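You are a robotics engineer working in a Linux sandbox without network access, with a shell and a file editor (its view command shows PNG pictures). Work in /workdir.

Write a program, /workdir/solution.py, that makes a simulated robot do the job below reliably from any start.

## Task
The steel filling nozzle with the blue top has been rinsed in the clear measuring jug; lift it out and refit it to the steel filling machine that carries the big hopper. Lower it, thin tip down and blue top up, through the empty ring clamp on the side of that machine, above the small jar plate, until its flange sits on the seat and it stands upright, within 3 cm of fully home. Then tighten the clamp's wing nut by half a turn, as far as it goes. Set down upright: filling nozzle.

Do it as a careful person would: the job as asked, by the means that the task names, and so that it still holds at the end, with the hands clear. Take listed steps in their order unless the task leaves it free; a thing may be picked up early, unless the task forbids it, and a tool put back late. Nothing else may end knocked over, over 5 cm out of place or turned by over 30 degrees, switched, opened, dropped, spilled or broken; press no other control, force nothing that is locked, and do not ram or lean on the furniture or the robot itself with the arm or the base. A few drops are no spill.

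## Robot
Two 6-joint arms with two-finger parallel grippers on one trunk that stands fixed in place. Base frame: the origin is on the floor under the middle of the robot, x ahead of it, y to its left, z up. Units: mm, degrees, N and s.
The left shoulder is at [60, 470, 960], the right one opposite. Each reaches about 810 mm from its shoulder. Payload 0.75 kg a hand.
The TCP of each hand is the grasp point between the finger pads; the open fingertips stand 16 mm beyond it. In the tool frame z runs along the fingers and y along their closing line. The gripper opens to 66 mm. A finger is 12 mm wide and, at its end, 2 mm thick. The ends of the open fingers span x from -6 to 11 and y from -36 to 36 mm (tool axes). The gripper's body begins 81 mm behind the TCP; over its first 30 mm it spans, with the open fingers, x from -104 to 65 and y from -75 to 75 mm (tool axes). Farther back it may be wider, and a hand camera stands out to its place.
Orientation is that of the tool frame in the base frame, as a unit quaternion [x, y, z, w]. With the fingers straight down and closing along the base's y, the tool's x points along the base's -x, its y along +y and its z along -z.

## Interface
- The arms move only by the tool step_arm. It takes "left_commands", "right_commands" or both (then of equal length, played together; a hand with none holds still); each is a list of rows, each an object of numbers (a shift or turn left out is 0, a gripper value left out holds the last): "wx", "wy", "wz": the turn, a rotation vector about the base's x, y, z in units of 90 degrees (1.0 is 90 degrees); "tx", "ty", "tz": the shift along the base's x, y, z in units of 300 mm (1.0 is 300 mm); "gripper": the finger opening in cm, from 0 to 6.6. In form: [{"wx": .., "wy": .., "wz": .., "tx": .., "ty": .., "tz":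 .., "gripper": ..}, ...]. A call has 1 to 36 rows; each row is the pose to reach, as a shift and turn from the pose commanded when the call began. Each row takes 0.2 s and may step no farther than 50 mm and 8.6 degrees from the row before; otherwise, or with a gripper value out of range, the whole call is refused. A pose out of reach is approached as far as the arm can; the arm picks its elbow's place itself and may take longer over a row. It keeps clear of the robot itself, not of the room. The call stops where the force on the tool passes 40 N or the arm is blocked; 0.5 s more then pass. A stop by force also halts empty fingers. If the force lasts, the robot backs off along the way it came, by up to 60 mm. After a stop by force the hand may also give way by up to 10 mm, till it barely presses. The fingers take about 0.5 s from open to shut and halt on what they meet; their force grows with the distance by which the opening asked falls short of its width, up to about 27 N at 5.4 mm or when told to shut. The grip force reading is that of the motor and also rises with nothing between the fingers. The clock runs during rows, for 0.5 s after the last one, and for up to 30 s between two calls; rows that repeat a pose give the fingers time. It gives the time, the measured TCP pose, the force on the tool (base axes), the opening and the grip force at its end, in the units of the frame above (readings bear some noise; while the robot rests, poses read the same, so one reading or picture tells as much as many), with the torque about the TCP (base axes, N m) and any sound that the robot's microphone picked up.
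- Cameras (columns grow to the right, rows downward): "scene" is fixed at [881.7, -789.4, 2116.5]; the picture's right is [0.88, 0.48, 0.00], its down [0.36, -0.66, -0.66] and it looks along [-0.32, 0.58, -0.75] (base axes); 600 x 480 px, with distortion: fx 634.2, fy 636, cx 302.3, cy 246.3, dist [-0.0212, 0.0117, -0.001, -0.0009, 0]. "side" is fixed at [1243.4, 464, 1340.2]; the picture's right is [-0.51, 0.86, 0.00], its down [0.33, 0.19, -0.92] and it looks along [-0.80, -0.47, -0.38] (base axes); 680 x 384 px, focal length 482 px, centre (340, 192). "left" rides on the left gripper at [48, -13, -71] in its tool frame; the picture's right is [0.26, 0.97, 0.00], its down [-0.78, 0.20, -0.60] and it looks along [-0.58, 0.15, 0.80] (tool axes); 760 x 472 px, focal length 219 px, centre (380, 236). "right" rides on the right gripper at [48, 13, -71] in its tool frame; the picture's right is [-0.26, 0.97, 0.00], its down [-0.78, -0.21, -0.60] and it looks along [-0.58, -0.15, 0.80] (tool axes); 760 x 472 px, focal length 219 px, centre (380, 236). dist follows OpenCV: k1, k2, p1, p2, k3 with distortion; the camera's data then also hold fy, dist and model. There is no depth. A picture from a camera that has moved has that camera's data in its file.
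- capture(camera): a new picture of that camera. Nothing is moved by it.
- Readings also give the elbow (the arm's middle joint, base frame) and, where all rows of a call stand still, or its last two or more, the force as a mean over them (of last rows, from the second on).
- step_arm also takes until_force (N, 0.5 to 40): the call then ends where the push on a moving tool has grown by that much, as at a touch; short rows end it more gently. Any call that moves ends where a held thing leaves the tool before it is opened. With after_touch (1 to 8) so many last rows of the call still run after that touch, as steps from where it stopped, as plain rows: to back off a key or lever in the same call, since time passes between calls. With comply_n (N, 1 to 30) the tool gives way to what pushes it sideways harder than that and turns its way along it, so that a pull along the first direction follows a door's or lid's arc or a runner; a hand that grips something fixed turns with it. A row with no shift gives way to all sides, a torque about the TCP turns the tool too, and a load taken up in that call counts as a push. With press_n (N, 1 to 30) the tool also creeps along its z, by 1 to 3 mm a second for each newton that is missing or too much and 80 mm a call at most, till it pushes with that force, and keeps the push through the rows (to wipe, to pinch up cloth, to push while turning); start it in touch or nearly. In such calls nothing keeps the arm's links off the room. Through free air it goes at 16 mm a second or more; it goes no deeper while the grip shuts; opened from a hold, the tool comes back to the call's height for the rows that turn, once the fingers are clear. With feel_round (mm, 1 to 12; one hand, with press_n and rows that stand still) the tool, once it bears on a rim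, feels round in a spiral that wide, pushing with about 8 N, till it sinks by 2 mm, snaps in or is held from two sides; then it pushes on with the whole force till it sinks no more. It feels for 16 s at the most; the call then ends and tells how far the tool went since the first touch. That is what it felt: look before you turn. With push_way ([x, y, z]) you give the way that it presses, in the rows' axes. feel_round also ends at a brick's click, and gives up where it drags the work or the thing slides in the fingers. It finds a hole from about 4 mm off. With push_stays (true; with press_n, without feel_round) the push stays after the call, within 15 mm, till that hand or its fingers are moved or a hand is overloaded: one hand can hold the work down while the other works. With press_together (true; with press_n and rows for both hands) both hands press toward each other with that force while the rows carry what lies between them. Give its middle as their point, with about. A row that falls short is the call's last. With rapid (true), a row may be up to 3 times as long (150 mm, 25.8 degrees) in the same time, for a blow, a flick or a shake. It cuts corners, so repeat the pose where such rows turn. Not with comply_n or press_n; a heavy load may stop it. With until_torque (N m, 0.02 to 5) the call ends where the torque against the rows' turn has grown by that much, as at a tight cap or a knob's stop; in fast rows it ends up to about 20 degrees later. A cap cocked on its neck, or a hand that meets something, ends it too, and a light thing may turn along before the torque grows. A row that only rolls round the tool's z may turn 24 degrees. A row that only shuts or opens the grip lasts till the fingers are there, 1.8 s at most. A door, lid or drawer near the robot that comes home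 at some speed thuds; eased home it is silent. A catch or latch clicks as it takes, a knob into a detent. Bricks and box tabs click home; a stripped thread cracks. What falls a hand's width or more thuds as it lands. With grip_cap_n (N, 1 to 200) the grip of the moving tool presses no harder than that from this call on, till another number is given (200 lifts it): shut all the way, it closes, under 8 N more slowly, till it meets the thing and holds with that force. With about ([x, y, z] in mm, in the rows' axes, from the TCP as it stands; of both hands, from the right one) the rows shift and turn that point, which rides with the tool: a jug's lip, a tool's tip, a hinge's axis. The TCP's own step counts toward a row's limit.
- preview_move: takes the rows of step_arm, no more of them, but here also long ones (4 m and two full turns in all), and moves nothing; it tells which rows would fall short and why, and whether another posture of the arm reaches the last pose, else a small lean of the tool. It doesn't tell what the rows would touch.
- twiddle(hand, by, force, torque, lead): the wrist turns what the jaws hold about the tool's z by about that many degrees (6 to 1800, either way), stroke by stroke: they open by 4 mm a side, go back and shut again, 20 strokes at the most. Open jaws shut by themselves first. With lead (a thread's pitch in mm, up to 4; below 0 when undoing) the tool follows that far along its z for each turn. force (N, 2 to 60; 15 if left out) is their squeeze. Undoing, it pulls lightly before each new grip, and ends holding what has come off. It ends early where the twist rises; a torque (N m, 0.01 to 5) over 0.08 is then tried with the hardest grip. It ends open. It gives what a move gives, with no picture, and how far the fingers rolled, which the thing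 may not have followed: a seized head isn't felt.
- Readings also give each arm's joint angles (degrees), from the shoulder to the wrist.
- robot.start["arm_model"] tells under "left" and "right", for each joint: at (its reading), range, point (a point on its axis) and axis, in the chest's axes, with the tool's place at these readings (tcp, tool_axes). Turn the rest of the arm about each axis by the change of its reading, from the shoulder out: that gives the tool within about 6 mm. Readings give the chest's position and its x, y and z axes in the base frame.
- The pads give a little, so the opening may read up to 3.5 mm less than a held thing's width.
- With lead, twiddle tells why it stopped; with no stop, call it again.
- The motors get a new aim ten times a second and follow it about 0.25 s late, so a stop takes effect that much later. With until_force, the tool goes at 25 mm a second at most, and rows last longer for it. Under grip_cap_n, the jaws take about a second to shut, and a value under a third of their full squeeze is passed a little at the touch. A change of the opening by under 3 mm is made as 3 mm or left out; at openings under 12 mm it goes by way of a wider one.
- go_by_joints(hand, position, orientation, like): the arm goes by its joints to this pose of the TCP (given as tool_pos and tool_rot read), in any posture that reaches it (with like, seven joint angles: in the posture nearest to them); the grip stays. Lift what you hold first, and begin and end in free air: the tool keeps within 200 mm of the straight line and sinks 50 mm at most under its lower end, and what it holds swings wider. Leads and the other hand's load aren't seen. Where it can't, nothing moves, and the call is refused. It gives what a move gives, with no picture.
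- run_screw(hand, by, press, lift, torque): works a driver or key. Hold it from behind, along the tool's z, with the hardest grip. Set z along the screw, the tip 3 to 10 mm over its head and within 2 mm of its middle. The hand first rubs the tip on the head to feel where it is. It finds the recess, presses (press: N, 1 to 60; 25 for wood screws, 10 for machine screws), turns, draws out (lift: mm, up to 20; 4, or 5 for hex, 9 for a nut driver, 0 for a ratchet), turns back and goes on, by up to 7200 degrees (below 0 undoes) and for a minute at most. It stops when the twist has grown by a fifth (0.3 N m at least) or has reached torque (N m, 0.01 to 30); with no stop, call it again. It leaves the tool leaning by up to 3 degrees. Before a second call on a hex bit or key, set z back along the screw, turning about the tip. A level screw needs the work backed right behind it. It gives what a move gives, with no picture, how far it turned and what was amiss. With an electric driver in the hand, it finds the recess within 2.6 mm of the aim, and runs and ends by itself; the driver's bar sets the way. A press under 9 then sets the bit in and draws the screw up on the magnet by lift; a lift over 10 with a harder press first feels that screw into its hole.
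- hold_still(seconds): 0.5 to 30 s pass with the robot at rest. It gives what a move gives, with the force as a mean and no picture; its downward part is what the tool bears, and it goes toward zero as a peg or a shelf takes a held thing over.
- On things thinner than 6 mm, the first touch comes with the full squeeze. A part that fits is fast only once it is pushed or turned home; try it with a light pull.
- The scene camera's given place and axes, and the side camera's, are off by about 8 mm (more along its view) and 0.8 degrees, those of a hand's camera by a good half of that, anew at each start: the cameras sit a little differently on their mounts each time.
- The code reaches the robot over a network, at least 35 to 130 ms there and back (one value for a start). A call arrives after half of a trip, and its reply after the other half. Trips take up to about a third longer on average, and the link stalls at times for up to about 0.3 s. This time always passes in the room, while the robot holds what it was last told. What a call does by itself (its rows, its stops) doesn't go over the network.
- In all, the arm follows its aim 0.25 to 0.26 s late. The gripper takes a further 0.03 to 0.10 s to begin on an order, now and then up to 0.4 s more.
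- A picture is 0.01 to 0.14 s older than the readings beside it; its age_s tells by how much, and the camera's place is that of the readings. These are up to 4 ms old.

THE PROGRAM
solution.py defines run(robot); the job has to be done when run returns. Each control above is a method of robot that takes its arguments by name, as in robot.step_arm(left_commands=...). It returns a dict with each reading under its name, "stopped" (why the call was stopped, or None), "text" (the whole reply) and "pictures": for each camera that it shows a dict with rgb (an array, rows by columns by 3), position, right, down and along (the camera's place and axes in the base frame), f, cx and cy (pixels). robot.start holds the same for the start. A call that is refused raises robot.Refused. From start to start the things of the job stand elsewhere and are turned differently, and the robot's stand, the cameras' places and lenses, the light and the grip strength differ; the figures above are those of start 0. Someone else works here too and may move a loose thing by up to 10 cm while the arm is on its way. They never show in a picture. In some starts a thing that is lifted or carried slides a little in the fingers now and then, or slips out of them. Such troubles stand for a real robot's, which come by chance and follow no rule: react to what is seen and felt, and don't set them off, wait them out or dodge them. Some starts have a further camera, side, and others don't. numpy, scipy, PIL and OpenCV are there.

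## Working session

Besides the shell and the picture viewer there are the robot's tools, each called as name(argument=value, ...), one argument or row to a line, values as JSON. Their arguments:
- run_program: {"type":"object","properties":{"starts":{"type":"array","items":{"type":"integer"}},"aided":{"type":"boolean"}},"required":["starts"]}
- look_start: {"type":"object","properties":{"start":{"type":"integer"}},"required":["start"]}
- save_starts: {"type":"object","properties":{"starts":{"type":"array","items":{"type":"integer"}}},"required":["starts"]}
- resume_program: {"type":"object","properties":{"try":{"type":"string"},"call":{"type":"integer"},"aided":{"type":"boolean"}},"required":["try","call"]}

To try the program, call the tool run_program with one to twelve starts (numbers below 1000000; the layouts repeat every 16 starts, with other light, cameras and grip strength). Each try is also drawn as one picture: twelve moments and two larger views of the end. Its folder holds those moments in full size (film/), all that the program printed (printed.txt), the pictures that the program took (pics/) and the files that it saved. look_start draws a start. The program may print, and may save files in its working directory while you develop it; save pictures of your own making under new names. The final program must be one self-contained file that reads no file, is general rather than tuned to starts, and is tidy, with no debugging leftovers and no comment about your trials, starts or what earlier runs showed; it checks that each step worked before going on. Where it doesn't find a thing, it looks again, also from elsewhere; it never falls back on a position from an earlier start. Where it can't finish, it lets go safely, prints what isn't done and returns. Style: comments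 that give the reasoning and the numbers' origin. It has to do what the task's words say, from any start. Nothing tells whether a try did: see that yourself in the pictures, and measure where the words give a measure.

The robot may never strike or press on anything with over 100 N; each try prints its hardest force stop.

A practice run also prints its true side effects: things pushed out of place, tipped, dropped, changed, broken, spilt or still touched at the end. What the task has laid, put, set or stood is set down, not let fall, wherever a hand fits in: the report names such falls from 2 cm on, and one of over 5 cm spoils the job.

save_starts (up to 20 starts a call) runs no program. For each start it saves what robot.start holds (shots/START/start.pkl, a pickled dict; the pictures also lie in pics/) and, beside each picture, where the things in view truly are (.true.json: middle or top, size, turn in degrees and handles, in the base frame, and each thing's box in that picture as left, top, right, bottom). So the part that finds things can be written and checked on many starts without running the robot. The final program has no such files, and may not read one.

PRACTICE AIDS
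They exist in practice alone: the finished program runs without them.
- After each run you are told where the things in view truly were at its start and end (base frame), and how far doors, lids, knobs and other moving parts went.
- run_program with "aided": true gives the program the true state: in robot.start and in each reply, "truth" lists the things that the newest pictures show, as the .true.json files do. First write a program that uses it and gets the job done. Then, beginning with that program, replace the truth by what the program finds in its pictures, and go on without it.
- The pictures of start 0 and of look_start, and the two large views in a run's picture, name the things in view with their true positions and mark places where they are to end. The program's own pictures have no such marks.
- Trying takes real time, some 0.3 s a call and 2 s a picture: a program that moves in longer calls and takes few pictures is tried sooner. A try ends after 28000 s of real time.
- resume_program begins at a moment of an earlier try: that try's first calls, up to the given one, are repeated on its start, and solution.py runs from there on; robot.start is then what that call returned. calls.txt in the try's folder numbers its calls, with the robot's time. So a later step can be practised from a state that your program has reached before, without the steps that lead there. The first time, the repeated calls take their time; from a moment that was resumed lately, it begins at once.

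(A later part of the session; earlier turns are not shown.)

run_program(
  starts=[32,33,34,35,36,37,38,39,40,41,42,43],
  aided=true,
)

```text
start 32: the program ran to its end; ended at 103 s after 65 calls; force stops 0; side effects: none; picture: runs/027_start32/film.png
truly, at the start (base frame, mm): wide filling nozzle middle [475.0, 53.0, 968.0], turned -90.0 degrees; nozzle holder top [750.0, 320.0, 918.0], turned -90.0 degrees; clamp wing nut middle [724.0, 272.0, 1023.0], turned to 180.0 degrees (shut 0.0, open 180.0); lotion jug middle [475.0, 38.0, 920.0], turned -90.0 degrees
truly, at the end (base frame, mm): wide filling nozzle middle [749.0, 320.0, 1044.0], turned -92.0 degrees; nozzle holder top [750.0, 320.0, 918.0], turned -90.0 degrees; clamp wing nut middle [723.0, 272.0, 1023.0], turned to -0.0 degrees (shut 0.0, open 180.0); nozzle clamp middle [732.0, 310.0, 1024.0], turned to 0.3 degrees (shut 0.0, open 40.0); rear clamp half middle [768.0, 310.0, 1024.0], turned to 0.3 degrees (shut 0.0, open 40.0); fill button middle [675.0, 480.0, 951.0], slid to -0.0 (shut 0.0, open 3.0); lotion jug middle [475.0, 38.0, 920.0], turned -90.0 degrees; purge cup middle [850.0, 210.0, 876.0], turned -90.0 degrees; open cream jar middle [645.0, 10.0, 868.0], turned -40.0 degrees; hopper lid middle [850.0, 475.0, 1282.0], turned -90.0 degrees; dose dial middle [675.0, 610.0, 955.0], turned to 120.0 degrees (shut 0.0, open 120.0); seals drawer middle [502.0, 130.0, 738.0], slid to 0.0 (shut 0.0, open 340.0); fine filling nozzle middle [1005.0, 410.0, 974.0], turned -90.0 degrees; open cream jar middle [660.0, -75.0, 868.0], turned -15.0 degrees
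truly, parts that move: clamp wing nut turns from 0 (shut) to 180 (open) degrees: 180 at the start, -0 to 180 on the way, -0 at the end; nozzle clamp turns from 0 (shut) to 40 (open) degrees: 0 at the start, 0 to 1.2 on the way, 0.3 at the end; rear clamp half turns from 0 (shut) to 40 (open) degrees: 0 at the start, 0 to 1.2 on the way, 0.3 at the end; fill button slides from 0 (shut) to 3 (open) mm: -0 at the start, -0 to -0 on the way, -0 at the end; dose dial turns from 0 (shut) to 120 (open) degrees: 120 at the start, 120 to 120 on the way, 120 at the end; seals drawer slides from 0 (shut) to 340 (open) mm: 0 at the start, 0 to 0 on the way, 0 at the end; filler piston slides from 0 (shut) to 40 (open) mm: -0 at the start, -0 to -0 on the way, -0 at the end
#28 insert with held [57.3  0.2  0.1] [ 0.4 -0.1] w 27.4
#63 stroke from #50 (180, np.True_)
#65 Done: the nozzle stands in the ring clamp, and the wing nut is at its stop.
#65 calls 65 real 153 s

start 33: the program ran to its end; ended at 115 s after 75 calls; force stops 0; side effects: none; picture: runs/027_start33/film.png
truly, at the start (base frame, mm): wide filling nozzle middle [469.0, -30.0, 968.0], turned -90.0 degrees; nozzle holder top [700.0, 170.0, 918.0], turned -90.0 degrees; clamp wing nut middle [674.0, 122.0, 1023.0], turned to 180.0 degrees (shut 0.0, open 180.0); lotion jug middle [469.0, -45.0, 920.0], turned -90.0 degrees; open cream jar middle [595.0, -140.0, 868.0], turned -40.0 degrees; nozzle clamp middle [683.0, 160.0, 1024.0], turned to 0.0 degrees (shut 0.0, open 40.0)
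truly, at the end (base frame, mm): wide filling nozzle middle [699.0, 171.0, 1044.0], turned -101.0 degrees; nozzle holder top [700.0, 170.0, 918.0], turned -90.0 degrees; clamp wing nut middle [671.0, 123.0, 1023.0], turned to -0.0 degrees (shut 0.0, open 180.0); nozzle clamp middle [681.0, 161.0, 1024.0], turned to 1.8 degrees (shut 0.0, open 40.0); rear clamp half middle [719.0, 161.0, 1024.0], turned to 1.8 degrees (shut 0.0, open 40.0); fill button middle [625.0, 330.0, 951.0], slid to -0.0 (shut 0.0, open 3.0); lotion jug middle [469.0, -45.0, 920.0], turned -90.0 degrees; purge cup middle [800.0, 60.0, 876.0], turned -90.0 degrees; hopper lid middle [800.0, 325.0, 1282.0], turned -90.0 degrees; open cream jar middle [595.0, -140.0, 868.0], turned -40.0 degrees; dose dial middle [625.0, 460.0, 955.0], turned to 120.0 degrees (shut 0.0, open 120.0); jar cap middle [595.0, -425.0, 886.0], turned -50.0 degrees; seals drawer middle [452.0, -20.0, 738.0], slid to 0.0 (shut 0.0, open 340.0); filled cream jar middle [595.0, -425.0, 868.0], turned -50.0 degrees; fine filling nozzle middle [955.0, 260.0, 974.0], turned -90.0 degrees; jar cap middle [605.0, -340.0, 886.0], turned -90.0 degrees
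truly, parts that move: clamp wing nut turns from 0 (shut) to 180 (open) degrees: 180 at the start, -0 to 180 on the way, -0 at the end; nozzle clamp turns from 0 (shut) to 40 (open) degrees: 0 at the start, 0 to 2.3 on the way, 1.8 at the end; rear clamp half turns from 0 (shut) to 40 (open) degrees: 0 at the start, 0 to 2.3 on the way, 1.8 at the end; fill button slides from 0 (shut) to 3 (open) mm: -0 at the start, -0 to -0 on the way, -0 at the end; dose dial turns from 0 (shut) to 120 (open) degrees: 120 at the start, 120 to 120 on the way, 120 at the end; seals drawer slides from 0 (shut) to 340 (open) mm: 0 at the start, 0 to 0 on the way, 0 at the end; filler piston slides from 0 (shut) to 40 (open) mm: -0 at the start, -0 to -0 on the way, -0 at the end; filler power switch turns from 0 (shut) to 90 (open) degrees: 90 at the start, 90 to 90 on the way, 90 at the end
#6 nozzle moved [34.7 14.7  1.6] lean 1
#28 insert with held [59.3  0.1  1.6] [-0.4 -0.5] w 28.0
#44 slid [-20.7  -0.2   3.6] 0.7 deg tip [701.8 174.7 928. ]
#63 stroke from #50 (170, False)
#73 stroke from #63 (180, np.True_)
#75 Done: the nozzle stands in the ring clamp, and the wing nut is at its stop.
#75 calls 75 real 156 s

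start 34: the program ran to its end; ended at 95 s after 62 calls; force stops 0; side effects: none; picture: runs/027_start34/film.png
truly, at the start (base frame, mm): wide filling nozzle middle [382.0, 170.0, 968.0], turned -90.0 degrees; nozzle holder top [700.0, 370.0, 918.0], turned -90.0 degrees; clamp wing nut middle [674.0, 322.0, 1023.0], turned to 180.0 degrees (shut 0.0, open 180.0); lotion jug middle [382.0, 155.0, 920.0], turned -90.0 degrees; nozzle clamp middle [683.0, 360.0, 1024.0], turned to 0.0 degrees (shut 0.0, open 40.0); check scale tare button middle [579.0, -610.0, 867.0], slid to -0.0 (shut 0.0, open 2.0); jar puck middle [630.0, -375.0, 892.0], turned -87.0 degrees
truly, at the end (base frame, mm): wide filling nozzle middle [699.0, 369.0, 1044.0], turned -82.0 degrees; nozzle holder top [700.0, 370.0, 918.0], turned -90.0 degrees; clamp wing nut middle [674.0, 322.0, 1023.0], turned to -0.0 degrees (shut 0.0, open 180.0); nozzle clamp middle [683.0, 360.0, 1024.0], turned to -0.0 degrees (shut 0.0, open 40.0); rear clamp half middle [717.0, 360.0, 1024.0], turned to -0.0 degrees (shut 0.0, open 40.0); fill button middle [625.0, 530.0, 951.0], slid to -0.0 (shut 0.0, open 3.0); lotion jug middle [382.0, 155.0, 920.0], turned -90.0 degrees; purge cup middle [800.0, 260.0, 876.0], turned -90.0 degrees; hopper lid middle [800.0, 525.0, 1282.0], turned -90.0 degrees; open cream jar middle [595.0, 60.0, 868.0], turned -40.0 degrees; fine filling nozzle middle [955.0, 460.0, 974.0], turned -90.0 degrees; open cream jar middle [610.0, -25.0, 868.0], turned -15.0 degrees; check scale tare button middle [579.0, -610.0, 867.0], slid to -0.0 (shut 0.0, open 2.0); jar puck middle [630.0, -375.0, 892.0], turned -87.0 degrees
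truly, parts that move: clamp wing nut turns from 0 (shut) to 180 (open) degrees: 180 at the start, -0 to 180 on the way, -0 at the end; nozzle clamp turns from 0 (shut) to 40 (open) degrees: 0 at the start, 0 to 0.4 on the way, -0 at the end; check scale tare button slides from 0 (shut) to 2 (open) mm: -0 at the start, -0 to -0 on the way, -0 at the end; rear clamp half turns from 0 (shut) to 40 (open) degrees: 0 at the start, 0 to 0.4 on the way, -0 at the end; fill button slides from 0 (shut) to 3 (open) mm: -0 at the start, -0 to -0 on the way, -0 at the end; dose dial turns from 0 (shut) to 120 (open) degrees: 120 at the start, 120 to 120 on the way, 120 at the end; seals drawer slides from 0 (shut) to 340 (open) mm: 0 at the start, 0 to 0 on the way, 0 at the end; filler piston slides from 0 (shut) to 40 (open) mm: -0 at the start, -0 to -0 on the way, -0 at the end
#26 insert with held [57.   0.5  1. ] [ 0.5 -0.2] w 27.4
#60 stroke from #47 (180, np.True_)
#62 Done: the nozzle stands in the ring clamp, and the wing nut is at its stop.
#62 calls 62 real 139 s

start 35: the program ran to its end; ended at 97 s after 65 calls; force stops 0; side effects: none; picture: runs/027_start35/film.png
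truly, at the start (base frame, mm): wide filling nozzle middle [314.0, -80.0, 968.0], turned -90.0 degrees; nozzle holder top [650.0, 120.0, 918.0], turned -90.0 degrees; clamp wing nut middle [624.0, 72.0, 1023.0], turned to 180.0 degrees (shut 0.0, open 180.0); lotion jug middle [314.0, -95.0, 920.0], turned -90.0 degrees; fill button middle [575.0, 280.0, 951.0], slid to -0.0 (shut 0.0, open 3.0); nozzle clamp middle [633.0, 110.0, 1024.0], turned to 0.0 degrees (shut 0.0, open 40.0); rear clamp half middle [667.0, 110.0, 1024.0], turned to 0.0 degrees (shut 0.0, open 40.0); dose dial middle [575.0, 410.0, 955.0], turned to 120.0 degrees (shut 0.0, open 120.0); open cream jar middle [545.0, -190.0, 868.0], turned -40.0 degrees; seals drawer middle [402.0, -70.0, 738.0], slid to 0.0 (shut 0.0, open 340.0); open cream jar middle [560.0, -275.0, 868.0], turned -15.0 degrees
truly, at the end (base frame, mm): wide filling nozzle middle [649.0, 120.0, 1044.0], turned -92.0 degrees; nozzle holder top [650.0, 120.0, 918.0], turned -90.0 degrees; clamp wing nut middle [624.0, 72.0, 1023.0], turned to -0.0 degrees (shut 0.0, open 180.0); nozzle clamp middle [633.0, 110.0, 1024.0], turned to -0.0 degrees (shut 0.0, open 40.0); rear clamp half middle [667.0, 110.0, 1024.0], turned to -0.0 degrees (shut 0.0, open 40.0); fill button middle [575.0, 280.0, 951.0], slid to -0.0 (shut 0.0, open 3.0); lotion jug middle [314.0, -95.0, 920.0], turned -90.0 degrees; purge cup middle [750.0, 10.0, 876.0], turned -90.0 degrees; hopper lid middle [750.0, 275.0, 1282.0], turned -90.0 degrees; open cream jar middle [545.0, -190.0, 868.0], turned -40.0 degrees; jar cap middle [545.0, -475.0, 886.0], turned -50.0 degrees; dose dial middle [575.0, 410.0, 955.0], turned to 120.0 degrees (shut 0.0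, open 120.0); jar cap middle [555.0, -390.0, 886.0], turned -90.0 degrees; filled cream jar middle [545.0, -475.0, 868.0], turned -50.0 degrees; filled cream jar middle [555.0, -390.0, 868.0], turned -90.0 degrees; fine filling nozzle middle [905.0, 210.0, 974.0], turned -90.0 degrees
truly, parts that move: clamp wing nut turns from 0 (shut) to 180 (open) degrees: 180 at the start, -0 to 180 on the way, -0 at the end; fill button slides from 0 (shut) to 3 (open) mm: -0 at the start, -0 to -0 on the way, -0 at the end; nozzle clamp turns from 0 (shut) to 40 (open) degrees: 0 at the start, 0 to 0.1 on the way, -0 at the end; rear clamp half turns from 0 (shut) to 40 (open) degrees: 0 at the start, 0 to 0.1 on the way, -0 at the end; dose dial turns from 0 (shut) to 120 (open) degrees: 120 at the start, 120 to 120 on the way, 120 at the end; seals drawer slides from 0 (shut) to 340 (open) mm: 0 at the start, 0 to 0 on the way, 0 at the end; filler piston slides from 0 (shut) to 40 (open) mm: -0 at the start, -0 to -0 on the way, -0 at the end
#28 insert with held [56.9  1.7 -0.1] [ 0.5 -0.3] w 28.1
#63 stroke from #49 (180, np.True_)
#65 Done: the nozzle stands in the ring clamp, and the wing nut is at its stop.
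#65 calls 65 real 152 s

start 36: the program ran to its end; ended at 102 s after 64 calls; force stops 0; side effects: none; picture: runs/027_start36/film.png
truly, at the start (base frame, mm): wide filling nozzle middle [375.0, -198.0, 968.0], turned -90.0 degrees; nozzle holder top [650.0, -80.0, 918.0], turned -90.0 degrees; clamp wing nut middle [624.0, -128.0, 1023.0], turned to 180.0 degrees (shut 0.0, open 180.0); lotion jug middle [375.0, -213.0, 920.0], turned -90.0 degrees; filler power switch middle [575.0, 340.0, 955.0], turned to 90.0 degrees (shut 0.0, open 90.0); nozzle clamp middle [633.0, -90.0, 1024.0], turned to 0.0 degrees (shut 0.0, open 40.0); rear clamp half middle [667.0, -90.0, 1024.0], turned to 0.0 degrees (shut 0.0, open 40.0); dose dial middle [575.0, 210.0, 955.0], turned to 120.0 degrees (shut 0.0, open 120.0); open cream jar middle [545.0, -390.0, 868.0], turned -40.0 degrees; fill button middle [575.0, 80.0, 951.0], slid to -0.0 (shut 0.0, open 3.0); seals drawer middle [402.0, -270.0, 738.0], slid to 0.0 (shut 0.0, open 340.0)
truly, at the end (base frame, mm): wide filling nozzle middle [650.0, -81.0, 1044.0], turned -71.0 degrees; nozzle holder top [650.0, -80.0, 918.0], turned -90.0 degrees; clamp wing nut middle [623.0, -128.0, 1023.0], turned to -0.0 degrees (shut 0.0, open 180.0); nozzle clamp middle [632.0, -90.0, 1024.0], turned to 0.6 degrees (shut 0.0, open 40.0); rear clamp half middle [668.0, -90.0, 1024.0], turned to 0.6 degrees (shut 0.0, open 40.0); lotion jug middle [375.0, -213.0, 920.0], turned -90.0 degrees; fill button middle [575.0, 80.0, 951.0], slid to -0.0 (shut 0.0, open 3.0); purge cup middle [750.0, -190.0, 876.0], turned -90.0 degrees; hopper lid middle [750.0, 75.0, 1282.0], turned -90.0 degrees; open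 cream jar middle [545.0, -390.0, 868.0], turned -40.0 degrees; filler power switch middle [575.0, 340.0, 955.0], turned to 90.0 degrees (shut 0.0, open 90.0); dose dial middle [575.0, 210.0, 955.0], turned to 120.0 degrees (shut 0.0, open 120.0); seals drawer middle [402.0, -270.0, 738.0], slid to 0.0 (shut 0.0, open 340.0); fine filling nozzle middle [905.0, 10.0, 974.0], turned -90.0 degrees; open cream jar middle [560.0, -475.0, 868.0], turned -15.0 degrees
truly, parts that move: clamp wing nut turns from 0 (shut) to 180 (open) degrees: 180 at the start, -0 to 180 on the way, -0 at the end; filler power switch turns from 0 (shut) to 90 (open) degrees: 90 at the start, 90 to 90 on the way, 90 at the end; nozzle clamp turns from 0 (shut) to 40 (open) degrees: 0 at the start, 0 to 0.6 on the way, 0.6 at the end; rear clamp half turns from 0 (shut) to 40 (open) degrees: 0 at the start, 0 to 0.6 on the way, 0.6 at the end; dose dial turns from 0 (shut) to 120 (open) degrees: 120 at the start, 120 to 120 on the way, 120 at the end; fill button slides from 0 (shut) to 3 (open) mm: -0 at the start, -0 to -0 on the way, -0 at the end; seals drawer slides from 0 (shut) to 340 (open) mm: 0 at the start, 0 to 0 on the way, 0 at the end; filler piston slides from 0 (shut) to 40 (open) mm: -0 at the start, -0 to -0 on the way, -0 at the end
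#26 slid [-1.8  1.4 -2.8] 2.6 deg tip [ 386.  -193.7 1026.1]
#26 insert with held [53.4  1.7 -5.2] [ 1.6 -2.3] w 25.9
#28 slid [-3.7 -0.2 -5.9] 3.5 deg tip [ 600.5 -111.2 1060.3]
#30 slid [-3.2 -0.8 -3. ] 1.3 deg tip [ 659.2  -87.4 1054.9]
#32 slid [-3.8  1.7 -1. ] 1.3 deg tip [ 658.5  -81.9 1040.9]
#62 stroke from #49 (180, np.True_)
#64 Done: the nozzle stands in the ring clamp, and the wing nut is at its stop.
#64 calls 64 real 152 s

start 37: the program ran to its end; ended at 99 s after 65 calls; force stops 0; side effects: none; picture: runs/027_start37/film.png
truly, at the start (base frame, mm): wide filling nozzle middle [375.0, -84.0, 968.0], turned -90.0 degrees; nozzle holder top [650.0, 220.0, 918.0], turned -90.0 degrees; clamp wing nut middle [624.0, 172.0, 1023.0], turned to 180.0 degrees (shut 0.0, open 180.0); nozzle clamp middle [633.0, 210.0, 1024.0], turned to 0.0 degrees (shut 0.0, open 40.0); jar cap middle [545.0, -375.0, 886.0], turned -50.0 degrees; fill button middle [575.0, 380.0, 951.0], slid to -0.0 (shut 0.0, open 3.0); lotion jug middle [375.0, -99.0, 920.0], turned -90.0 degrees; filled cream jar middle [545.0, -375.0, 868.0], turned -50.0 degrees; rear clamp half middle [667.0, 210.0, 1024.0], turned to 0.0 degrees (shut 0.0, open 40.0); jar puck middle [580.0, -525.0, 892.0], turned -87.0 degrees; jar cap middle [555.0, -290.0, 886.0], turned -90.0 degrees; filled cream jar middle [555.0, -290.0, 868.0], turned -90.0 degrees; packing drawer middle [402.0, -530.0, 738.0], slid to 0.0 (shut 0.0, open 340.0)
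truly, at the end (base frame, mm): wide filling nozzle middle [650.0, 220.0, 1044.0], turned -89.0 degrees; nozzle holder top [650.0, 220.0, 918.0], turned -90.0 degrees; clamp wing nut middle [624.0, 172.0, 1023.0], turned to -0.0 degrees (shut 0.0, open 180.0); nozzle clamp middle [633.0, 210.0, 1024.0], turned to 0.1 degrees (shut 0.0, open 40.0); rear clamp half middle [667.0, 210.0, 1024.0], turned to 0.1 degrees (shut 0.0, open 40.0); fill button middle [575.0, 380.0, 951.0], slid to -0.0 (shut 0.0, open 3.0); purge cup middle [750.0, 110.0, 876.0], turned -90.0 degrees; hopper lid middle [750.0, 375.0, 1282.0], turned -90.0 degrees; lotion jug middle [375.0, -99.0, 920.0], turned -90.0 degrees; open cream jar middle [545.0, -90.0, 868.0], turned -40.0 degrees; dose dial middle [575.0, 510.0, 955.0], turned to 120.0 degrees (shut 0.0, open 120.0); jar cap middle [545.0, -375.0, 886.0], turned -50.0 degrees; filled cream jar middle [545.0, -375.0, 868.0], turned -50.0 degrees; jar puck middle [580.0, -525.0, 892.0], turned -87.0 degrees; jar cap middle [555.0, -290.0, 886.0], turned -90.0 degrees; fine filling nozzle middle [905.0, 310.0, 974.0], turned -90.0 degrees
truly, parts that move: clamp wing nut turns from 0 (shut) to 180 (open) degrees: 180 at the start, -0 to 180 on the way, -0 at the end; nozzle clamp turns from 0 (shut) to 40 (open) degrees: 0 at the start, 0 to 0.1 on the way, 0.1 at the end; fill button slides from 0 (shut) to 3 (open) mm: -0 at the start, -0 to -0 on the way, -0 at the end; rear clamp half turns from 0 (shut) to 40 (open) degrees: 0 at the start, 0 to 0.1 on the way, 0.1 at the end; packing drawer slides from 0 (shut) to 340 (open) mm: 0 at the start, 0 to 0 on the way, 0 at the end; dose dial turns from 0 (shut) to 120 (open) degrees: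 120 at the start, 120 to 120 on the way, 120 at the end; filler piston slides from 0 (shut) to 40 (open) mm: -0 at the start, -0 to -0 on the way, -0 at the end
#29 insert with held [55.7  0.6  1.8] [-0.2 -1. ] w 28.1
#31 slid [-5.3 -0.2 -2.4] 1.8 deg tip [ 579.   227.8 1054.3]
#63 stroke from #49 (180, np.True_)
#65 Done: the nozzle stands in the ring clamp, and the wing nut is at its stop.
#65 calls 65 real 145 s

start 38: the program ran to its end; ended at 95 s after 64 calls; force stops 0; side effects: none; picture: runs/027_start38/film.png
truly, at the start (base frame, mm): wide filling nozzle middle [298.0, 20.0, 968.0], turned -90.0 degrees; nozzle holder top [650.0, 220.0, 918.0], turned -90.0 degrees; clamp wing nut middle [624.0, 172.0, 1023.0], turned to 180.0 degrees (shut 0.0, open 180.0); fill button middle [575.0, 380.0, 951.0], slid to -0.0 (shut 0.0, open 3.0); lotion jug middle [298.0, 5.0, 920.0], turned -90.0 degrees; nozzle clamp middle [633.0, 210.0, 1024.0], turned to 0.0 degrees (shut 0.0, open 40.0); jar cap middle [545.0, -375.0, 886.0], turned -50.0 degrees; filled cream jar middle [545.0, -375.0, 868.0], turned -50.0 degrees; jar puck middle [580.0, -525.0, 892.0], turned -87.0 degrees; rear clamp half middle [667.0, 210.0, 1024.0], turned to 0.0 degrees (shut 0.0, open 40.0); dose dial middle [575.0, 510.0, 955.0], turned to 120.0 degrees (shut 0.0, open 120.0); jar cap middle [555.0, -290.0, 886.0], turned -90.0 degrees; filled cream jar middle [555.0, -290.0, 868.0], turned -90.0 degrees; packing drawer middle [402.0, -530.0, 738.0], slid to 0.0 (shut 0.0, open 340.0)
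truly, at the end (base frame, mm): wide filling nozzle middle [650.0, 220.0, 1044.0], turned -83.0 degrees; nozzle holder top [650.0, 220.0, 918.0], turned -90.0 degrees; clamp wing nut middle [624.0, 172.0, 1023.0], turned to -0.0 degrees (shut 0.0, open 180.0); nozzle clamp middle [633.0, 210.0, 1024.0], turned to 0.1 degrees (shut 0.0, open 40.0); rear clamp half middle [667.0, 210.0, 1024.0], turned to 0.1 degrees (shut 0.0, open 40.0); fill button middle [575.0, 380.0, 951.0], slid to -0.0 (shut 0.0, open 3.0); purge cup middle [750.0, 110.0, 876.0], turned -90.0 degrees; lotion jug middle [298.0, 5.0, 920.0], turned -90.0 degrees; hopper lid middle [750.0, 375.0, 1282.0], turned -90.0 degrees; open cream jar middle [545.0, -90.0, 868.0], turned -40.0 degrees; dose dial middle [575.0, 510.0, 955.0], turned to 120.0 degrees (shut 0.0, open 120.0); jar cap middle [545.0, -375.0, 886.0], turned -50.0 degrees; filled cream jar middle [545.0, -375.0, 868.0], turned -50.0 degrees; jar puck middle [580.0, -525.0, 892.0], turned -87.0 degrees; seals drawer middle [402.0, 30.0, 738.0], slid to 0.0 (shut 0.0, open 340.0); jar cap middle [555.0, -290.0, 886.0], turned -90.0 degrees
truly, parts that move: clamp wing nut turns from 0 (shut) to 180 (open) degrees: 180 at the start, -0 to 180 on the way, -0 at the end; fill button slides from 0 (shut) to 3 (open) mm: -0 at the start, -0 to -0 on the way, -0 at the end; nozzle clamp turns from 0 (shut) to 40 (open) degrees: 0 at the start, 0 to 0.1 on the way, 0.1 at the end; rear clamp half turns from 0 (shut) to 40 (open) degrees: 0 at the start, 0 to 0.1 on the way, 0.1 at the end; dose dial turns from 0 (shut) to 120 (open) degrees: 120 at the start, 120 to 120 on the way, 120 at the end; packing drawer slides from 0 (shut) to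 340 (open) mm: 0 at the start, 0 to 0 on the way, 0 at the end; seals drawer slides from 0 (shut) to 340 (open) mm: 0 at the start, 0 to 0 on the way, 0 at the end; filler piston slides from 0 (shut) to 40 (open) mm: -0 at the start, -0 to -0 on the way, -0 at the end
#26 insert with held [59.   0.7 -2.4] [ 0.5 -1.2] w 26.9
#62 stroke from #47 (180, np.True_)
#64 Done: the nozzle stands in the ring clamp, and the wing nut is at its stop.
#64 calls 64 real 144 s

start 39: the program ran to its end; ended at 97 s after 64 calls; force stops 0; side effects: none; picture: runs/027_start39/film.png
truly, at the start (base frame, mm): wide filling nozzle middle [475.0, -47.0, 968.0], turned -90.0 degrees; nozzle holder top [750.0, 320.0, 918.0], turned -90.0 degrees; clamp wing nut middle [724.0, 272.0, 1023.0], turned to 180.0 degrees (shut 0.0, open 180.0); lotion jug middle [475.0, -62.0, 920.0], turned -90.0 degrees
truly, at the end (base frame, mm): wide filling nozzle middle [749.0, 320.0, 1044.0], turned -89.0 degrees; nozzle holder top [750.0, 320.0, 918.0], turned -90.0 degrees; clamp wing nut middle [723.0, 272.0, 1023.0], turned to -0.0 degrees (shut 0.0, open 180.0); nozzle clamp middle [732.0, 310.0, 1024.0], turned to 0.4 degrees (shut 0.0, open 40.0); rear clamp half middle [768.0, 310.0, 1024.0], turned to 0.4 degrees (shut 0.0, open 40.0); fill button middle [675.0, 480.0, 951.0], slid to -0.0 (shut 0.0, open 3.0); purge cup middle [850.0, 210.0, 876.0], turned -90.0 degrees; open cream jar middle [645.0, 10.0, 868.0], turned -40.0 degrees; hopper lid middle [850.0, 475.0, 1282.0], turned -90.0 degrees; dose dial middle [675.0, 610.0, 955.0], turned to 120.0 degrees (shut 0.0, open 120.0); lotion jug middle [475.0, -62.0, 920.0], turned -90.0 degrees;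 seals drawer middle [502.0, 130.0, 738.0], slid to 0.0 (shut 0.0, open 340.0); open cream jar middle [660.0, -75.0, 868.0], turned -15.0 degrees; fine filling nozzle middle [1005.0, 410.0, 974.0], turned -90.0 degrees
truly, parts that move: clamp wing nut turns from 0 (shut) to 180 (open) degrees: 180 at the start, -0 to 180 on the way, -0 at the end; nozzle clamp turns from 0 (shut) to 40 (open) degrees: 0 at the start, 0 to 0.4 on the way, 0.4 at the end; rear clamp half turns from 0 (shut) to 40 (open) degrees: 0 at the start, 0 to 0.4 on the way, 0.4 at the end; fill button slides from 0 (shut) to 3 (open) mm: -0 at the start, -0 to -0 on the way, -0 at the end; dose dial turns from 0 (shut) to 120 (open) degrees: 120 at the start, 120 to 120 on the way, 120 at the end; seals drawer slides from 0 (shut) to 340 (open) mm: 0 at the start, 0 to 0 on the way, 0 at the end; filler piston slides from 0 (shut) to 40 (open) mm: -0 at the start, -0 to -0 on the way, -0 at the end; filler power switch turns from 0 (shut) to 90 (open) degrees: 90 at the start, 90 to 90 on the way, 90 at the end
#15 slid [2.  3.2 1.6] 0.5 deg tip [481.4 -41.9 851. ]
#27 insert with held [58.3  2.6  0.7] [ 0.9 -0.6] w 27.8
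#29 slid [-4.8 -0.5 -1.6] 1.1 deg tip [ 686.6  329.6 1056.4]
#62 stroke from #49 (180, np.True_)
#64 Done: the nozzle stands in the ring clamp, and the wing nut is at its stop.
#64 calls 64 real 150 s

start 40: the program ran to its end; ended at 97 s after 65 calls; force stops 1, the hardest at 64 N; side effects: none; picture: runs/027_start40/film.png
truly, at the start (base frame, mm): wide filling nozzle middle [475.0, -17.0, 968.0], turned -90.0 degrees; nozzle holder top [750.0, 320.0, 918.0], turned -90.0 degrees; clamp wing nut middle [724.0, 272.0, 1023.0], turned to 180.0 degrees (shut 0.0, open 180.0); lotion jug middle [475.0, -32.0, 920.0], turned -90.0 degrees
truly, at the end (base frame, mm): wide filling nozzle middle [749.0, 320.0, 1044.0], turned -89.0 degrees; nozzle holder top [750.0, 320.0, 918.0], turned -90.0 degrees; clamp wing nut middle [724.0, 272.0, 1023.0], turned to 0.5 degrees (shut 0.0, open 180.0); nozzle clamp middle [733.0, 310.0, 1024.0], turned to -0.0 degrees (shut 0.0, open 40.0); rear clamp half middle [767.0, 310.0, 1024.0], turned to -0.0 degrees (shut 0.0, open 40.0); fill button middle [675.0, 480.0, 951.0], slid to -0.0 (shut 0.0, open 3.0); purge cup middle [850.0, 210.0, 876.0], turned -90.0 degrees; hopper lid middle [850.0, 475.0, 1282.0], turned -90.0 degrees; open cream jar middle [645.0, 10.0, 868.0], turned -40.0 degrees; dose dial middle [675.0, 610.0, 955.0], turned to 120.0 degrees (shut 0.0, open 120.0); lotion jug middle [475.0, -32.0, 920.0], turned -90.0 degrees; seals drawer middle [502.0, 130.0, 738.0], slid to 0.0 (shut 0.0, open 340.0); fine filling nozzle middle [1005.0, 410.0, 974.0], turned -90.0 degrees; open cream jar middle [660.0, -75.0, 868.0], turned -15.0 degrees
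truly, parts that move: clamp wing nut turns from 0 (shut) to 180 (open) degrees: 180 at the start, -0 to 180 on the way, 0.5 at the end; nozzle clamp turns from 0 (shut) to 40 (open) degrees: 0 at the start, 0 to 0.6 on the way, -0 at the end; rear clamp half turns from 0 (shut) to 40 (open) degrees: 0 at the start, 0 to 0.6 on the way, -0 at the end; fill button slides from 0 (shut) to 3 (open) mm: -0 at the start, -0 to -0 on the way, -0 at the end; dose dial turns from 0 (shut) to 120 (open) degrees: 120 at the start, 120 to 120 on the way, 120 at the end; filler piston slides from 0 (shut) to 40 (open) mm: -0 at the start, -0 to -0 on the way, -0 at the end; seals drawer slides from 0 (shut) to 340 (open) mm: 0 at the start, 0 to 0 on the way, 0 at the end
#28 insert with held [58.3  0.1 -0.5] [-0.3 -0.6] w 27.4
#30 slid [-4.8  0.1 -2.8] 2.8 deg tip [ 677.5  322.4 1050.5]
#63 stroke from #48 (180, np.True_)
#65 Done: the nozzle stands in the ring clamp, and the wing nut is at its stop.
#65 calls 65 real 147 s

start 41: the program ran to its end; ended at 93 s after 61 calls; force stops 0; side effects: none; picture: runs/027_start41/film.png
truly, at the start (base frame, mm): wide filling nozzle middle [475.0, 19.0, 968.0], turned -90.0 degrees; nozzle holder top [750.0, 320.0, 918.0], turned -90.0 degrees; clamp wing nut middle [724.0, 272.0, 1023.0], turned to 180.0 degrees (shut 0.0, open 180.0); lotion jug middle [475.0, 4.0, 920.0], turned -90.0 degrees
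truly, at the end (base frame, mm): wide filling nozzle middle [749.0, 320.0, 1044.0], turned -89.0 degrees; nozzle holder top [750.0, 320.0, 918.0], turned -90.0 degrees; clamp wing nut middle [723.0, 272.0, 1023.0], turned to -0.0 degrees (shut 0.0, open 180.0); nozzle clamp middle [732.0, 310.0, 1024.0], turned to 0.3 degrees (shut 0.0, open 40.0); rear clamp half middle [768.0, 310.0, 1024.0], turned to 0.3 degrees (shut 0.0, open 40.0); fill button middle [675.0, 480.0, 951.0], slid to -0.0 (shut 0.0, open 3.0); purge cup middle [850.0, 210.0, 876.0], turned -90.0 degrees; hopper lid middle [850.0, 475.0, 1282.0], turned -90.0 degrees; lotion jug middle [475.0, 4.0, 920.0], turned -90.0 degrees; open cream jar middle [645.0, 10.0, 868.0], turned -40.0 degrees; dose dial middle [675.0, 610.0, 955.0], turned to 120.0 degrees (shut 0.0, open 120.0); seals drawer middle [502.0, 130.0, 738.0], slid to 0.0 (shut 0.0, open 340.0); fine filling nozzle middle [1005.0, 410.0, 974.0], turned -90.0 degrees; open cream jar middle [660.0, -75.0, 868.0], turned -15.0 degrees
truly, parts that move: clamp wing nut turns from 0 (shut) to 180 (open) degrees: 180 at the start, -0 to 180 on the way, -0 at the end; nozzle clamp turns from 0 (shut) to 40 (open) degrees: 0 at the start, 0 to 0.5 on the way, 0.3 at the end; rear clamp half turns from 0 (shut) to 40 (open) degrees: 0 at the start, 0 to 0.5 on the way, 0.3 at the end; fill button slides from 0 (shut) to 3 (open) mm: -0 at the start, -0 to -0 on the way, -0 at the end; dose dial turns from 0 (shut) to 120 (open) degrees: 120 at the start, 120 to 120 on the way, 120 at the end; seals drawer slides from 0 (shut) to 340 (open) mm: 0 at the start, 0 to 0 on the way, 0 at the end; filler power switch turns from 0 (shut) to 90 (open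) degrees: 90 at the start, 90 to 90 on the way, 90 at the end; filler piston slides from 0 (shut) to 40 (open) mm: -0 at the start, -0 to -0 on the way, -0 at the end
#26 insert with held [58.2 -0.7  0.4] [-0.5 -0.4] w 27.4
#59 stroke from #46 (180, np.True_)
#61 Done: the nozzle stands in the ring clamp, and the wing nut is at its stop.
#61 calls 61 real 145 s

start 42: the program ran to its end; ended at 117 s after 76 calls; force stops 0; side effects: none; picture: runs/027_start42/film.png
truly, at the start (base frame, mm): wide filling nozzle middle [375.0, -39.0, 968.0], turned -90.0 degrees; nozzle holder top [650.0, 120.0, 918.0], turned -90.0 degrees; clamp wing nut middle [624.0, 72.0, 1023.0], turned to 180.0 degrees (shut 0.0, open 180.0); lotion jug middle [375.0, -54.0, 920.0], turned -90.0 degrees; jar cap middle [545.0, -475.0, 886.0], turned -50.0 degrees; jar cap middle [555.0, -390.0, 886.0], turned -90.0 degrees; filled cream jar middle [545.0, -475.0, 868.0], turned -50.0 degrees; nozzle clamp middle [633.0, 110.0, 1024.0], turned to 0.0 degrees (shut 0.0, open 40.0); filled cream jar middle [555.0, -390.0, 868.0], turned -90.0 degrees; fill button middle [575.0, 280.0, 951.0], slid to -0.0 (shut 0.0, open 3.0); rear clamp half middle [667.0, 110.0, 1024.0], turned to 0.0 degrees (shut 0.0, open 40.0); jar puck middle [580.0, -625.0, 892.0], turned -87.0 degrees; open cream jar middle [560.0, -275.0, 868.0], turned -15.0 degrees
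truly, at the end (base frame, mm): wide filling nozzle middle [649.0, 119.0, 1044.0], turned -105.0 degrees; nozzle holder top [650.0, 120.0, 918.0], turned -90.0 degrees; clamp wing nut middle [624.0, 72.0, 1023.0], turned to -0.0 degrees (shut 0.0, open 180.0); nozzle clamp middle [633.0, 110.0, 1024.0], turned to 0.0 degrees (shut 0.0, open 40.0); rear clamp half middle [667.0, 110.0, 1024.0], turned to 0.0 degrees (shut 0.0, open 40.0); fill button middle [575.0, 280.0, 951.0], slid to -0.0 (shut 0.0, open 3.0); lotion jug middle [375.0, -54.0, 920.0], turned -90.0 degrees; purge cup middle [750.0, 10.0, 876.0], turned -90.0 degrees; hopper lid middle [750.0, 275.0, 1282.0], turned -90.0 degrees; open cream jar middle [545.0, -190.0, 868.0], turned -40.0 degrees; jar cap middle [545.0, -475.0, 886.0], turned -50.0 degrees; dose dial middle [575.0, 410.0, 955.0], turned to 120.0 degrees (shut 0.0, open 120.0); jar cap middle [555.0, -390.0, 886.0], turned -90.0 degrees; filled cream jar middle [545.0, -475.0, 868.0], turned -50.0 degrees; filled cream jar middle [555.0, -390.0, 868.0], turned -90.0 degrees; fine filling nozzle middle [905.0, 210.0, 974.0], turned -90.0 degrees
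truly, parts that move: clamp wing nut turns from 0 (shut) to 180 (open) degrees: 180 at the start, -0 to 180 on the way, -0 at the end; nozzle clamp turns from 0 (shut) to 40 (open) degrees: 0 at the start, 0 to 0.1 on the way, 0 at the end; fill button slides from 0 (shut) to 3 (open) mm: -0 at the start, -0 to -0 on the way, -0 at the end; rear clamp half turns from 0 (shut) to 40 (open) degrees: 0 at the start, 0 to 0.1 on the way, 0 at the end; dose dial turns from 0 (shut) to 120 (open) degrees: 120 at the start, 120 to 120 on the way, 120 at the end; filler piston slides from 0 (shut) to 40 (open) mm: -0 at the start, -0 to -0 on the way, -0 at the end
#27 slid [-7.4 -0.1 -2.3] 2.4 deg tip [ 380.3  -36.  1013.2]
#27 insert with held [48.8  0.5 -2.6] [ 0.3 -3. ] w 27.0
#64 stroke from #52 (170, False)
#74 stroke from #64 (180, np.True_)
#76 Done: the nozzle stands in the ring clamp, and the wing nut is at its stop.
#76 calls 76 real 175 s

start 43: the program ran to its end; ended at 99 s after 64 calls; force stops 0; side effects: none; picture: runs/027_start43/film.png
truly, at the start (base frame, mm): wide filling nozzle middle [375.0, 118.0, 968.0], turned -90.0 degrees; nozzle holder top [650.0, 220.0, 918.0], turned -90.0 degrees; clamp wing nut middle [624.0, 172.0, 1023.0], turned to 180.0 degrees (shut 0.0, open 180.0); lotion jug middle [375.0, 103.0, 920.0], turned -90.0 degrees; fill button middle [575.0, 380.0, 951.0], slid to -0.0 (shut 0.0, open 3.0); nozzle clamp middle [633.0, 210.0, 1024.0], turned to 0.0 degrees (shut 0.0, open 40.0); dose dial middle [575.0, 510.0, 955.0], turned to 120.0 degrees (shut 0.0, open 120.0); jar cap middle [545.0, -375.0, 886.0], turned -50.0 degrees; rear clamp half middle [667.0, 210.0, 1024.0], turned to 0.0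 degrees (shut 0.0, open 40.0); filled cream jar middle [545.0, -375.0, 868.0], turned -50.0 degrees; jar puck middle [580.0, -525.0, 892.0], turned -87.0 degrees; jar cap middle [555.0, -290.0, 886.0], turned -90.0 degrees; filled cream jar middle [555.0, -290.0, 868.0], turned -90.0 degrees; packing drawer middle [402.0, -530.0, 738.0], slid to 0.0 (shut 0.0, open 340.0); hopper lid middle [750.0, 375.0, 1282.0], turned -90.0 degrees; filler power switch middle [575.0, 640.0, 955.0], turned to 90.0 degrees (shut 0.0, open 90.0)
truly, at the end (base frame, mm): wide filling nozzle middle [649.0, 221.0, 1044.0], turned -87.0 degrees; nozzle holder top [650.0, 220.0, 918.0], turned -90.0 degrees; clamp wing nut middle [623.0, 172.0, 1023.0], turned to -0.0 degrees (shut 0.0, open 180.0); nozzle clamp middle [633.0, 210.0, 1024.0], turned to 0.2 degrees (shut 0.0, open 40.0); rear clamp half middle [667.0, 210.0, 1024.0], turned to 0.2 degrees (shut 0.0, open 40.0); lotion jug middle [375.0, 103.0, 920.0], turned -90.0 degrees; fill button middle [575.0, 380.0, 951.0], slid to -0.0 (shut 0.0, open 3.0); purge cup middle [750.0, 110.0, 876.0], turned -90.0 degrees; hopper lid middle [750.0, 375.0, 1282.0], turned -90.0 degrees; open cream jar middle [545.0, -90.0, 868.0], turned -40.0 degrees; dose dial middle [575.0, 510.0, 955.0], turned to 120.0 degrees (shut 0.0, open 120.0); jar cap middle [545.0, -375.0, 886.0], turned -50.0 degrees; filled cream jar middle [545.0, -375.0, 868.0], turned -50.0 degrees; jar puck middle [580.0, -525.0, 892.0], turned -87.0 degrees; jar cap middle [555.0, -290.0, 886.0], turned -90.0 degrees; fine filling nozzle middle [905.0, 310.0, 974.0], turned -90.0 degrees
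truly, parts that move: clamp wing nut turns from 0 (shut) to 180 (open) degrees: 180 at the start, -0 to 180 on the way, -0 at the end; fill button slides from 0 (shut) to 3 (open) mm: -0 at the start, -0 to -0 on the way, -0 at the end; nozzle clamp turns from 0 (shut) to 40 (open) degrees: 0 at the start, 0 to 0.2 on the way, 0.2 at the end; dose dial turns from 0 (shut) to 120 (open) degrees: 120 at the start, 120 to 120 on the way, 120 at the end; rear clamp half turns from 0 (shut) to 40 (open) degrees: 0 at the start, 0 to 0.2 on the way, 0.2 at the end; packing drawer slides from 0 (shut) to 340 (open) mm: 0 at the start, 0 to 0 on the way, 0 at the end; filler power switch turns from 0 (shut) to 90 (open) degrees: 90 at the start, 90 to 90 on the way, 90 at the end; filler piston slides from 0 (shut) to 40 (open) mm: -0 at the start, -0 to -0 on the way, -0 at the end
#27 insert with held [57.6  1.8 -1.5] [ 0.9 -1. ] w 27.6
#62 stroke from #48 (180, np.True_)
#64 Done: the nozzle stands in the ring clamp, and the wing nut is at its stop.
#64 calls 64 real 157 s
```

```bash
cd /workdir && grep -E '^ *#(3[7-9]|4[0-8]) ' runs/027_start33/dev.txt | grep -v look | cut -c1-170; echo; grep -E '^ *#(4[8-9]|5[0-9]|6[0-5]) ' runs/027_start40/dev.txt | grep -v look | cut -c1-230;  echo; grep -E '^ *#(5[5-9]|6[0-9]|7[0-5]) ' runs/027_start33/dev.txt | grep -v look | cut -c1-170
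```

```text
  #37 t53 go [ 697.9  177.8 1202.4] err [0.5 0.4 0.2] [ 0.1 -0.   0.2] dq [-0.   0.1 -0.2  0.2 -0.2 -0.3] ----++ F[ 5 -2 -6] w28.0/33
  #39 t56 go [ 700.1  176.7 1176.6] err [ 0.1 -0.1  2.3] [-0.3 -0.2 -0.3] dq [-0.1 -0.  -0.2 -0.2  0.4  0.3] -++-++ F[ 0 -1  1] w28.0/33
  #41 t58 go [ 700.   176.7 1147.6] err [ 0.  -1.3  1.9] [-0.4 -0.  -0.3] dq [ 0.   0.1 -0.4  0.2  0.3  0. ] +++--+ F[2 0 2] w28.0/33
  #43 t61 go [ 700.1  176.7 1117.7] err [-1.  -2.1  5.4] [-0.4 -0.5 -0. ] dq [ 0.3 -0.1 -0.5  0.4 -0.2 -0.2] +++--+ F[1 1 2] w26.4/33
  #45 t63 go [ 697.4  176.9 1116.5] err [ 0.3 -1.3  7.1] [-0.5 -0.8 -0.1] dq [ 0.1  0.  -0.8 -0.2 -0.1  0.4] -++--+ F[ 8 -3  4] w26.4/33
  #47 fingers (44,) [ 697.4  174.9 1123.8] F[-2  1 -2] w44.0/0
  #48 fingers (66,) [ 697.4  174.9 1123.7] F[-2  1  0] w66.0/0

  #49 swing left [ 29.2  14.   96.7  70.1 -30.9  27.3] [ 622.3  267.4 1078.9] F[16 -7 -2] w65.9/0
  #50 fingers (40,) [ 621.8  267.5 1078.1] F[17 -8 -1] w40.0/0
  #51 t73 go [ 656.2  269.3 1027.6] err [-0.6 -0.4 -3. ] [-0.1  0.3 -0.1] dq [ 0.   0.1  0.2 -0.2  0.1  0.4] -+---+ F[-15   8   2] w40.0/0
  #52 t75 go [ 674.   269.3 1025.1] err [-0.3 -1.  -2.1] [-0.5  0.4 -0.1] dq [0.  0.1 0.  0.2 0.3 0.3] -+-++- F[-18   7   2] w40.0/0
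  #53 t76 go [ 694.8  269.3 1022.1] err [ 0.5 -0.4 -0.5] [-0.3  0.4  0.2] dq [ 0.1  0.1 -0.3  1.1  0.2 -0.8] -+-++- F[-17   7   1] w40.0/0
  #54 fingers (0,) [ 696.7  268.4 1024.3] F[-10   4   4] w10.9/33
  #55 t81 go [ 696.9  269.3 1021.9] err [-0.5 -0.7  1.4] [-0.1 -0.2 -0. ] dq [ 0.1 -0.1  0.  -0.1 -0.1  0.1] -++++- F[-8  1  5] w10.6/33
  #56 t85 go [ 696.9  269.3 1021.9] err [-1.1  0.2  0.7] [ 0.2 -0.1  0.1] dq [ 0.1 -0.2  0.3 -0.1 -0.3 -0.1] -++++- F[-10   1   3] w5.7/33
  #57 t88 go [ 696.9  269.3 1021.9] err [-0.8  0.5  1. ] [-0.4 -0.1  0.5] dq [ 0.1 -0.1  0.1  0.5 -0.5 -0. ] -+-++- F[-28   7   1] w6.6/33
  #58 t89 go [ 696.9  269.3 1021.9] err [-0.8  0.7  0.9] [-3.4 -0.   1. ] dq [ 0.2 -0.1  0.   1.  -0.5  2.6] -+--+- F[-23   3   2] w7.1/33
  #59 t90 go [ 696.1  270.  1022.7] err [-0.1 -0.1  0.2] [-1.2 -0.1  0.2] dq [ 0.   0.   0.1 -0.3 -0.1  1.5] -+--+- F[-20   6   4] w7.0/33
  #61 swing left [  24.9   33.1   83.1   59.9  -30.3 -144. ] [ 693.8  269.9 1015.9] F[-14   6   7] w23.5/2
  #62 fingers (44,) [ 693.   269.4 1006.8] F[-25   6   5] w44.0/0
  #63 t95 go [ 661.2  269.3 1026.9] err [-0.3 -1.9  1.8] [ 0.1 -0.  -0.1] dq [ 0.2 -0.1 -0.2  0.6  0.1 -0.7] +-+--+ F[19 -8 -4] w44.5/0
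  #64 t97 go [ 615.9  267.4 1098.7] err [0.1 3.  0.7] [ 0.2 -0.3  0.2] dq [-0.3 -0.2  0.3 -0.9 -0.2  0.6] +-+++- F[16 -8 -2] w44.5/0

  #55 t79 go [ 656.6  127.3 1026.4] err [ 0.2  0.  -2.5] [-0.1  0.2 -0.1] dq [-0.1  0.1  0.1 -0.   0.2  0.3] -+-++- F[-17  14   2] w40.0/0
  #56 t80 go [ 656.6  127.3 1026.4] err [-0.1 -1.4  1.1] [-0.5 -0.  -0.2] dq [ 0.1 -0.  -0.2  0.1  0.2  0.2] +--+-- F[ 4 -2 -8] w40.0/0
  #57 fingers (0,) [ 656.   125.7 1026.4] F[ 5 -4 -2] w6.8/33
  #58 t85 go [ 656.5  127.3 1026.5] err [-1.4 -1.   0.6] [-0.7  0.1  0.1] dq [ 0.2 -0.1  0.1  0.3 -0.1  0.5] --+--- F[ 15 -14   0] w6.4/33
  #59 t89 go [ 656.5  127.3 1026.5] err [-0.6 -2.4  0.9] [-0.6 -0.1 -0.1] dq [ 0.2  0.1 -0.2 -0.   0.   0.5] -+--+- F[-9  5  3] w5.6/33
  #60 t92 go [ 656.5  127.3 1026.5] err [-1.2 -2.5  0.2] [-0.6 -0.  -0.4] dq [ 0.2 -0.1  0.1 -0.2  0.3  0.8] --+--- F[ 25 -23  -1] w6.4/33
  #61 t93 go [ 655.3  124.8 1026.7] err [-0.1 -0.   0.1] [ 0.3 -0.1  0. ] dq [ 0.   0.  -0.  -0.  -0.1 -0.3] --+--- F[ 16 -13  -2] w6.4/33
  #62 fingers (44,) [ 655.7  125.9 1027.3] F[ 14 -11  -6] w43.6/0
  #63 t96 go [ 623.   127.3 1031.2] err [-0.3  0.2  2.1] [-0.1  0.  -0.1] dq [-0.  -0.3  0.1  0.1  0.2 -0.2] +-+--+ F[ 16 -15  -5] w43.6/0
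  #64 swing left [ 43.2  35.4  76.5  78.4 -43.7  33.3] [ 622.7  127.5 1025.1] F[-4  5  4] w43.6/0
  #65 fingers (40,) [ 622.5  127.4 1023.9] F[-8  9  3] w39.6/0
  #66 t102 go [ 618.   127.3 1031.9] err [ 0.4 -1.  -1. ] [-0.1  0.2  0.1] dq [ 0.1  0.3 -0.5  0.6 -0.  -0.4] +-+--+ F[ 17 -14  -5] w39.6/0
  #67 t103 go [ 635.8  127.3 1029.4] err [ 0.5 -0.4 -0.6] [0.1 0.1 0.2] dq [ 0.1  0.3 -0.4  0.5 -0.2 -0.6] -+-++- F[-16  13   1] w39.6/0
  #68 t105 go [ 656.6  127.3 1026.4] err [ 0.   0.7 -1.2] [0.1 0.2 0.2] dq [-0.   0.  -0.   0.4 -0.1 -0.3] -+-++- F[-12   9   2] w39.6/0
  #69 fingers (0,) [ 657.3  128.1 1026. ] F[-13  10   2] w6.4/33
  #70 t108 go [ 657.8  127.3 1026.3] err [-0.2  0.9  0.3] [-2.7  0.4  0.5] dq [-0.  -0.2 -0.   0.8  0.   2. ] -+--+- F[-22  16   1] w7.6/33
  #71 t109 go [ 657.7  128.2 1026.6] err [-0.   0.  -0.1] [-0.8  0.   0.2] dq [ 0.   0.1 -0.1  0.2 -0.1  0.7] -+--+- F[-16  12   1] w7.6/33
  #72 fingers (44,) [ 657.1  127.6 1026.6] F[-1  2  0] w44.0/0
  #73 t113 go [ 623.   127.3 1031.2] err [ 0.6  0.6 -0.4] [-0.1  0.1  0.2] dq [-0.   0.1 -0.2  0.3 -0.1 -0.1] +-+--+ F[ 18 -14  -4] w44.0/0
  #74 t115 go [ 578.5  127.9 1100.8] err [-0.4 -0.   1.2] [-0.  -0.4  0. ] dq [ 0.1 -0.   0.1 -0.5 -0.2  0.4] +-++-- F[ 16 -15  -2] w44.0/0
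```

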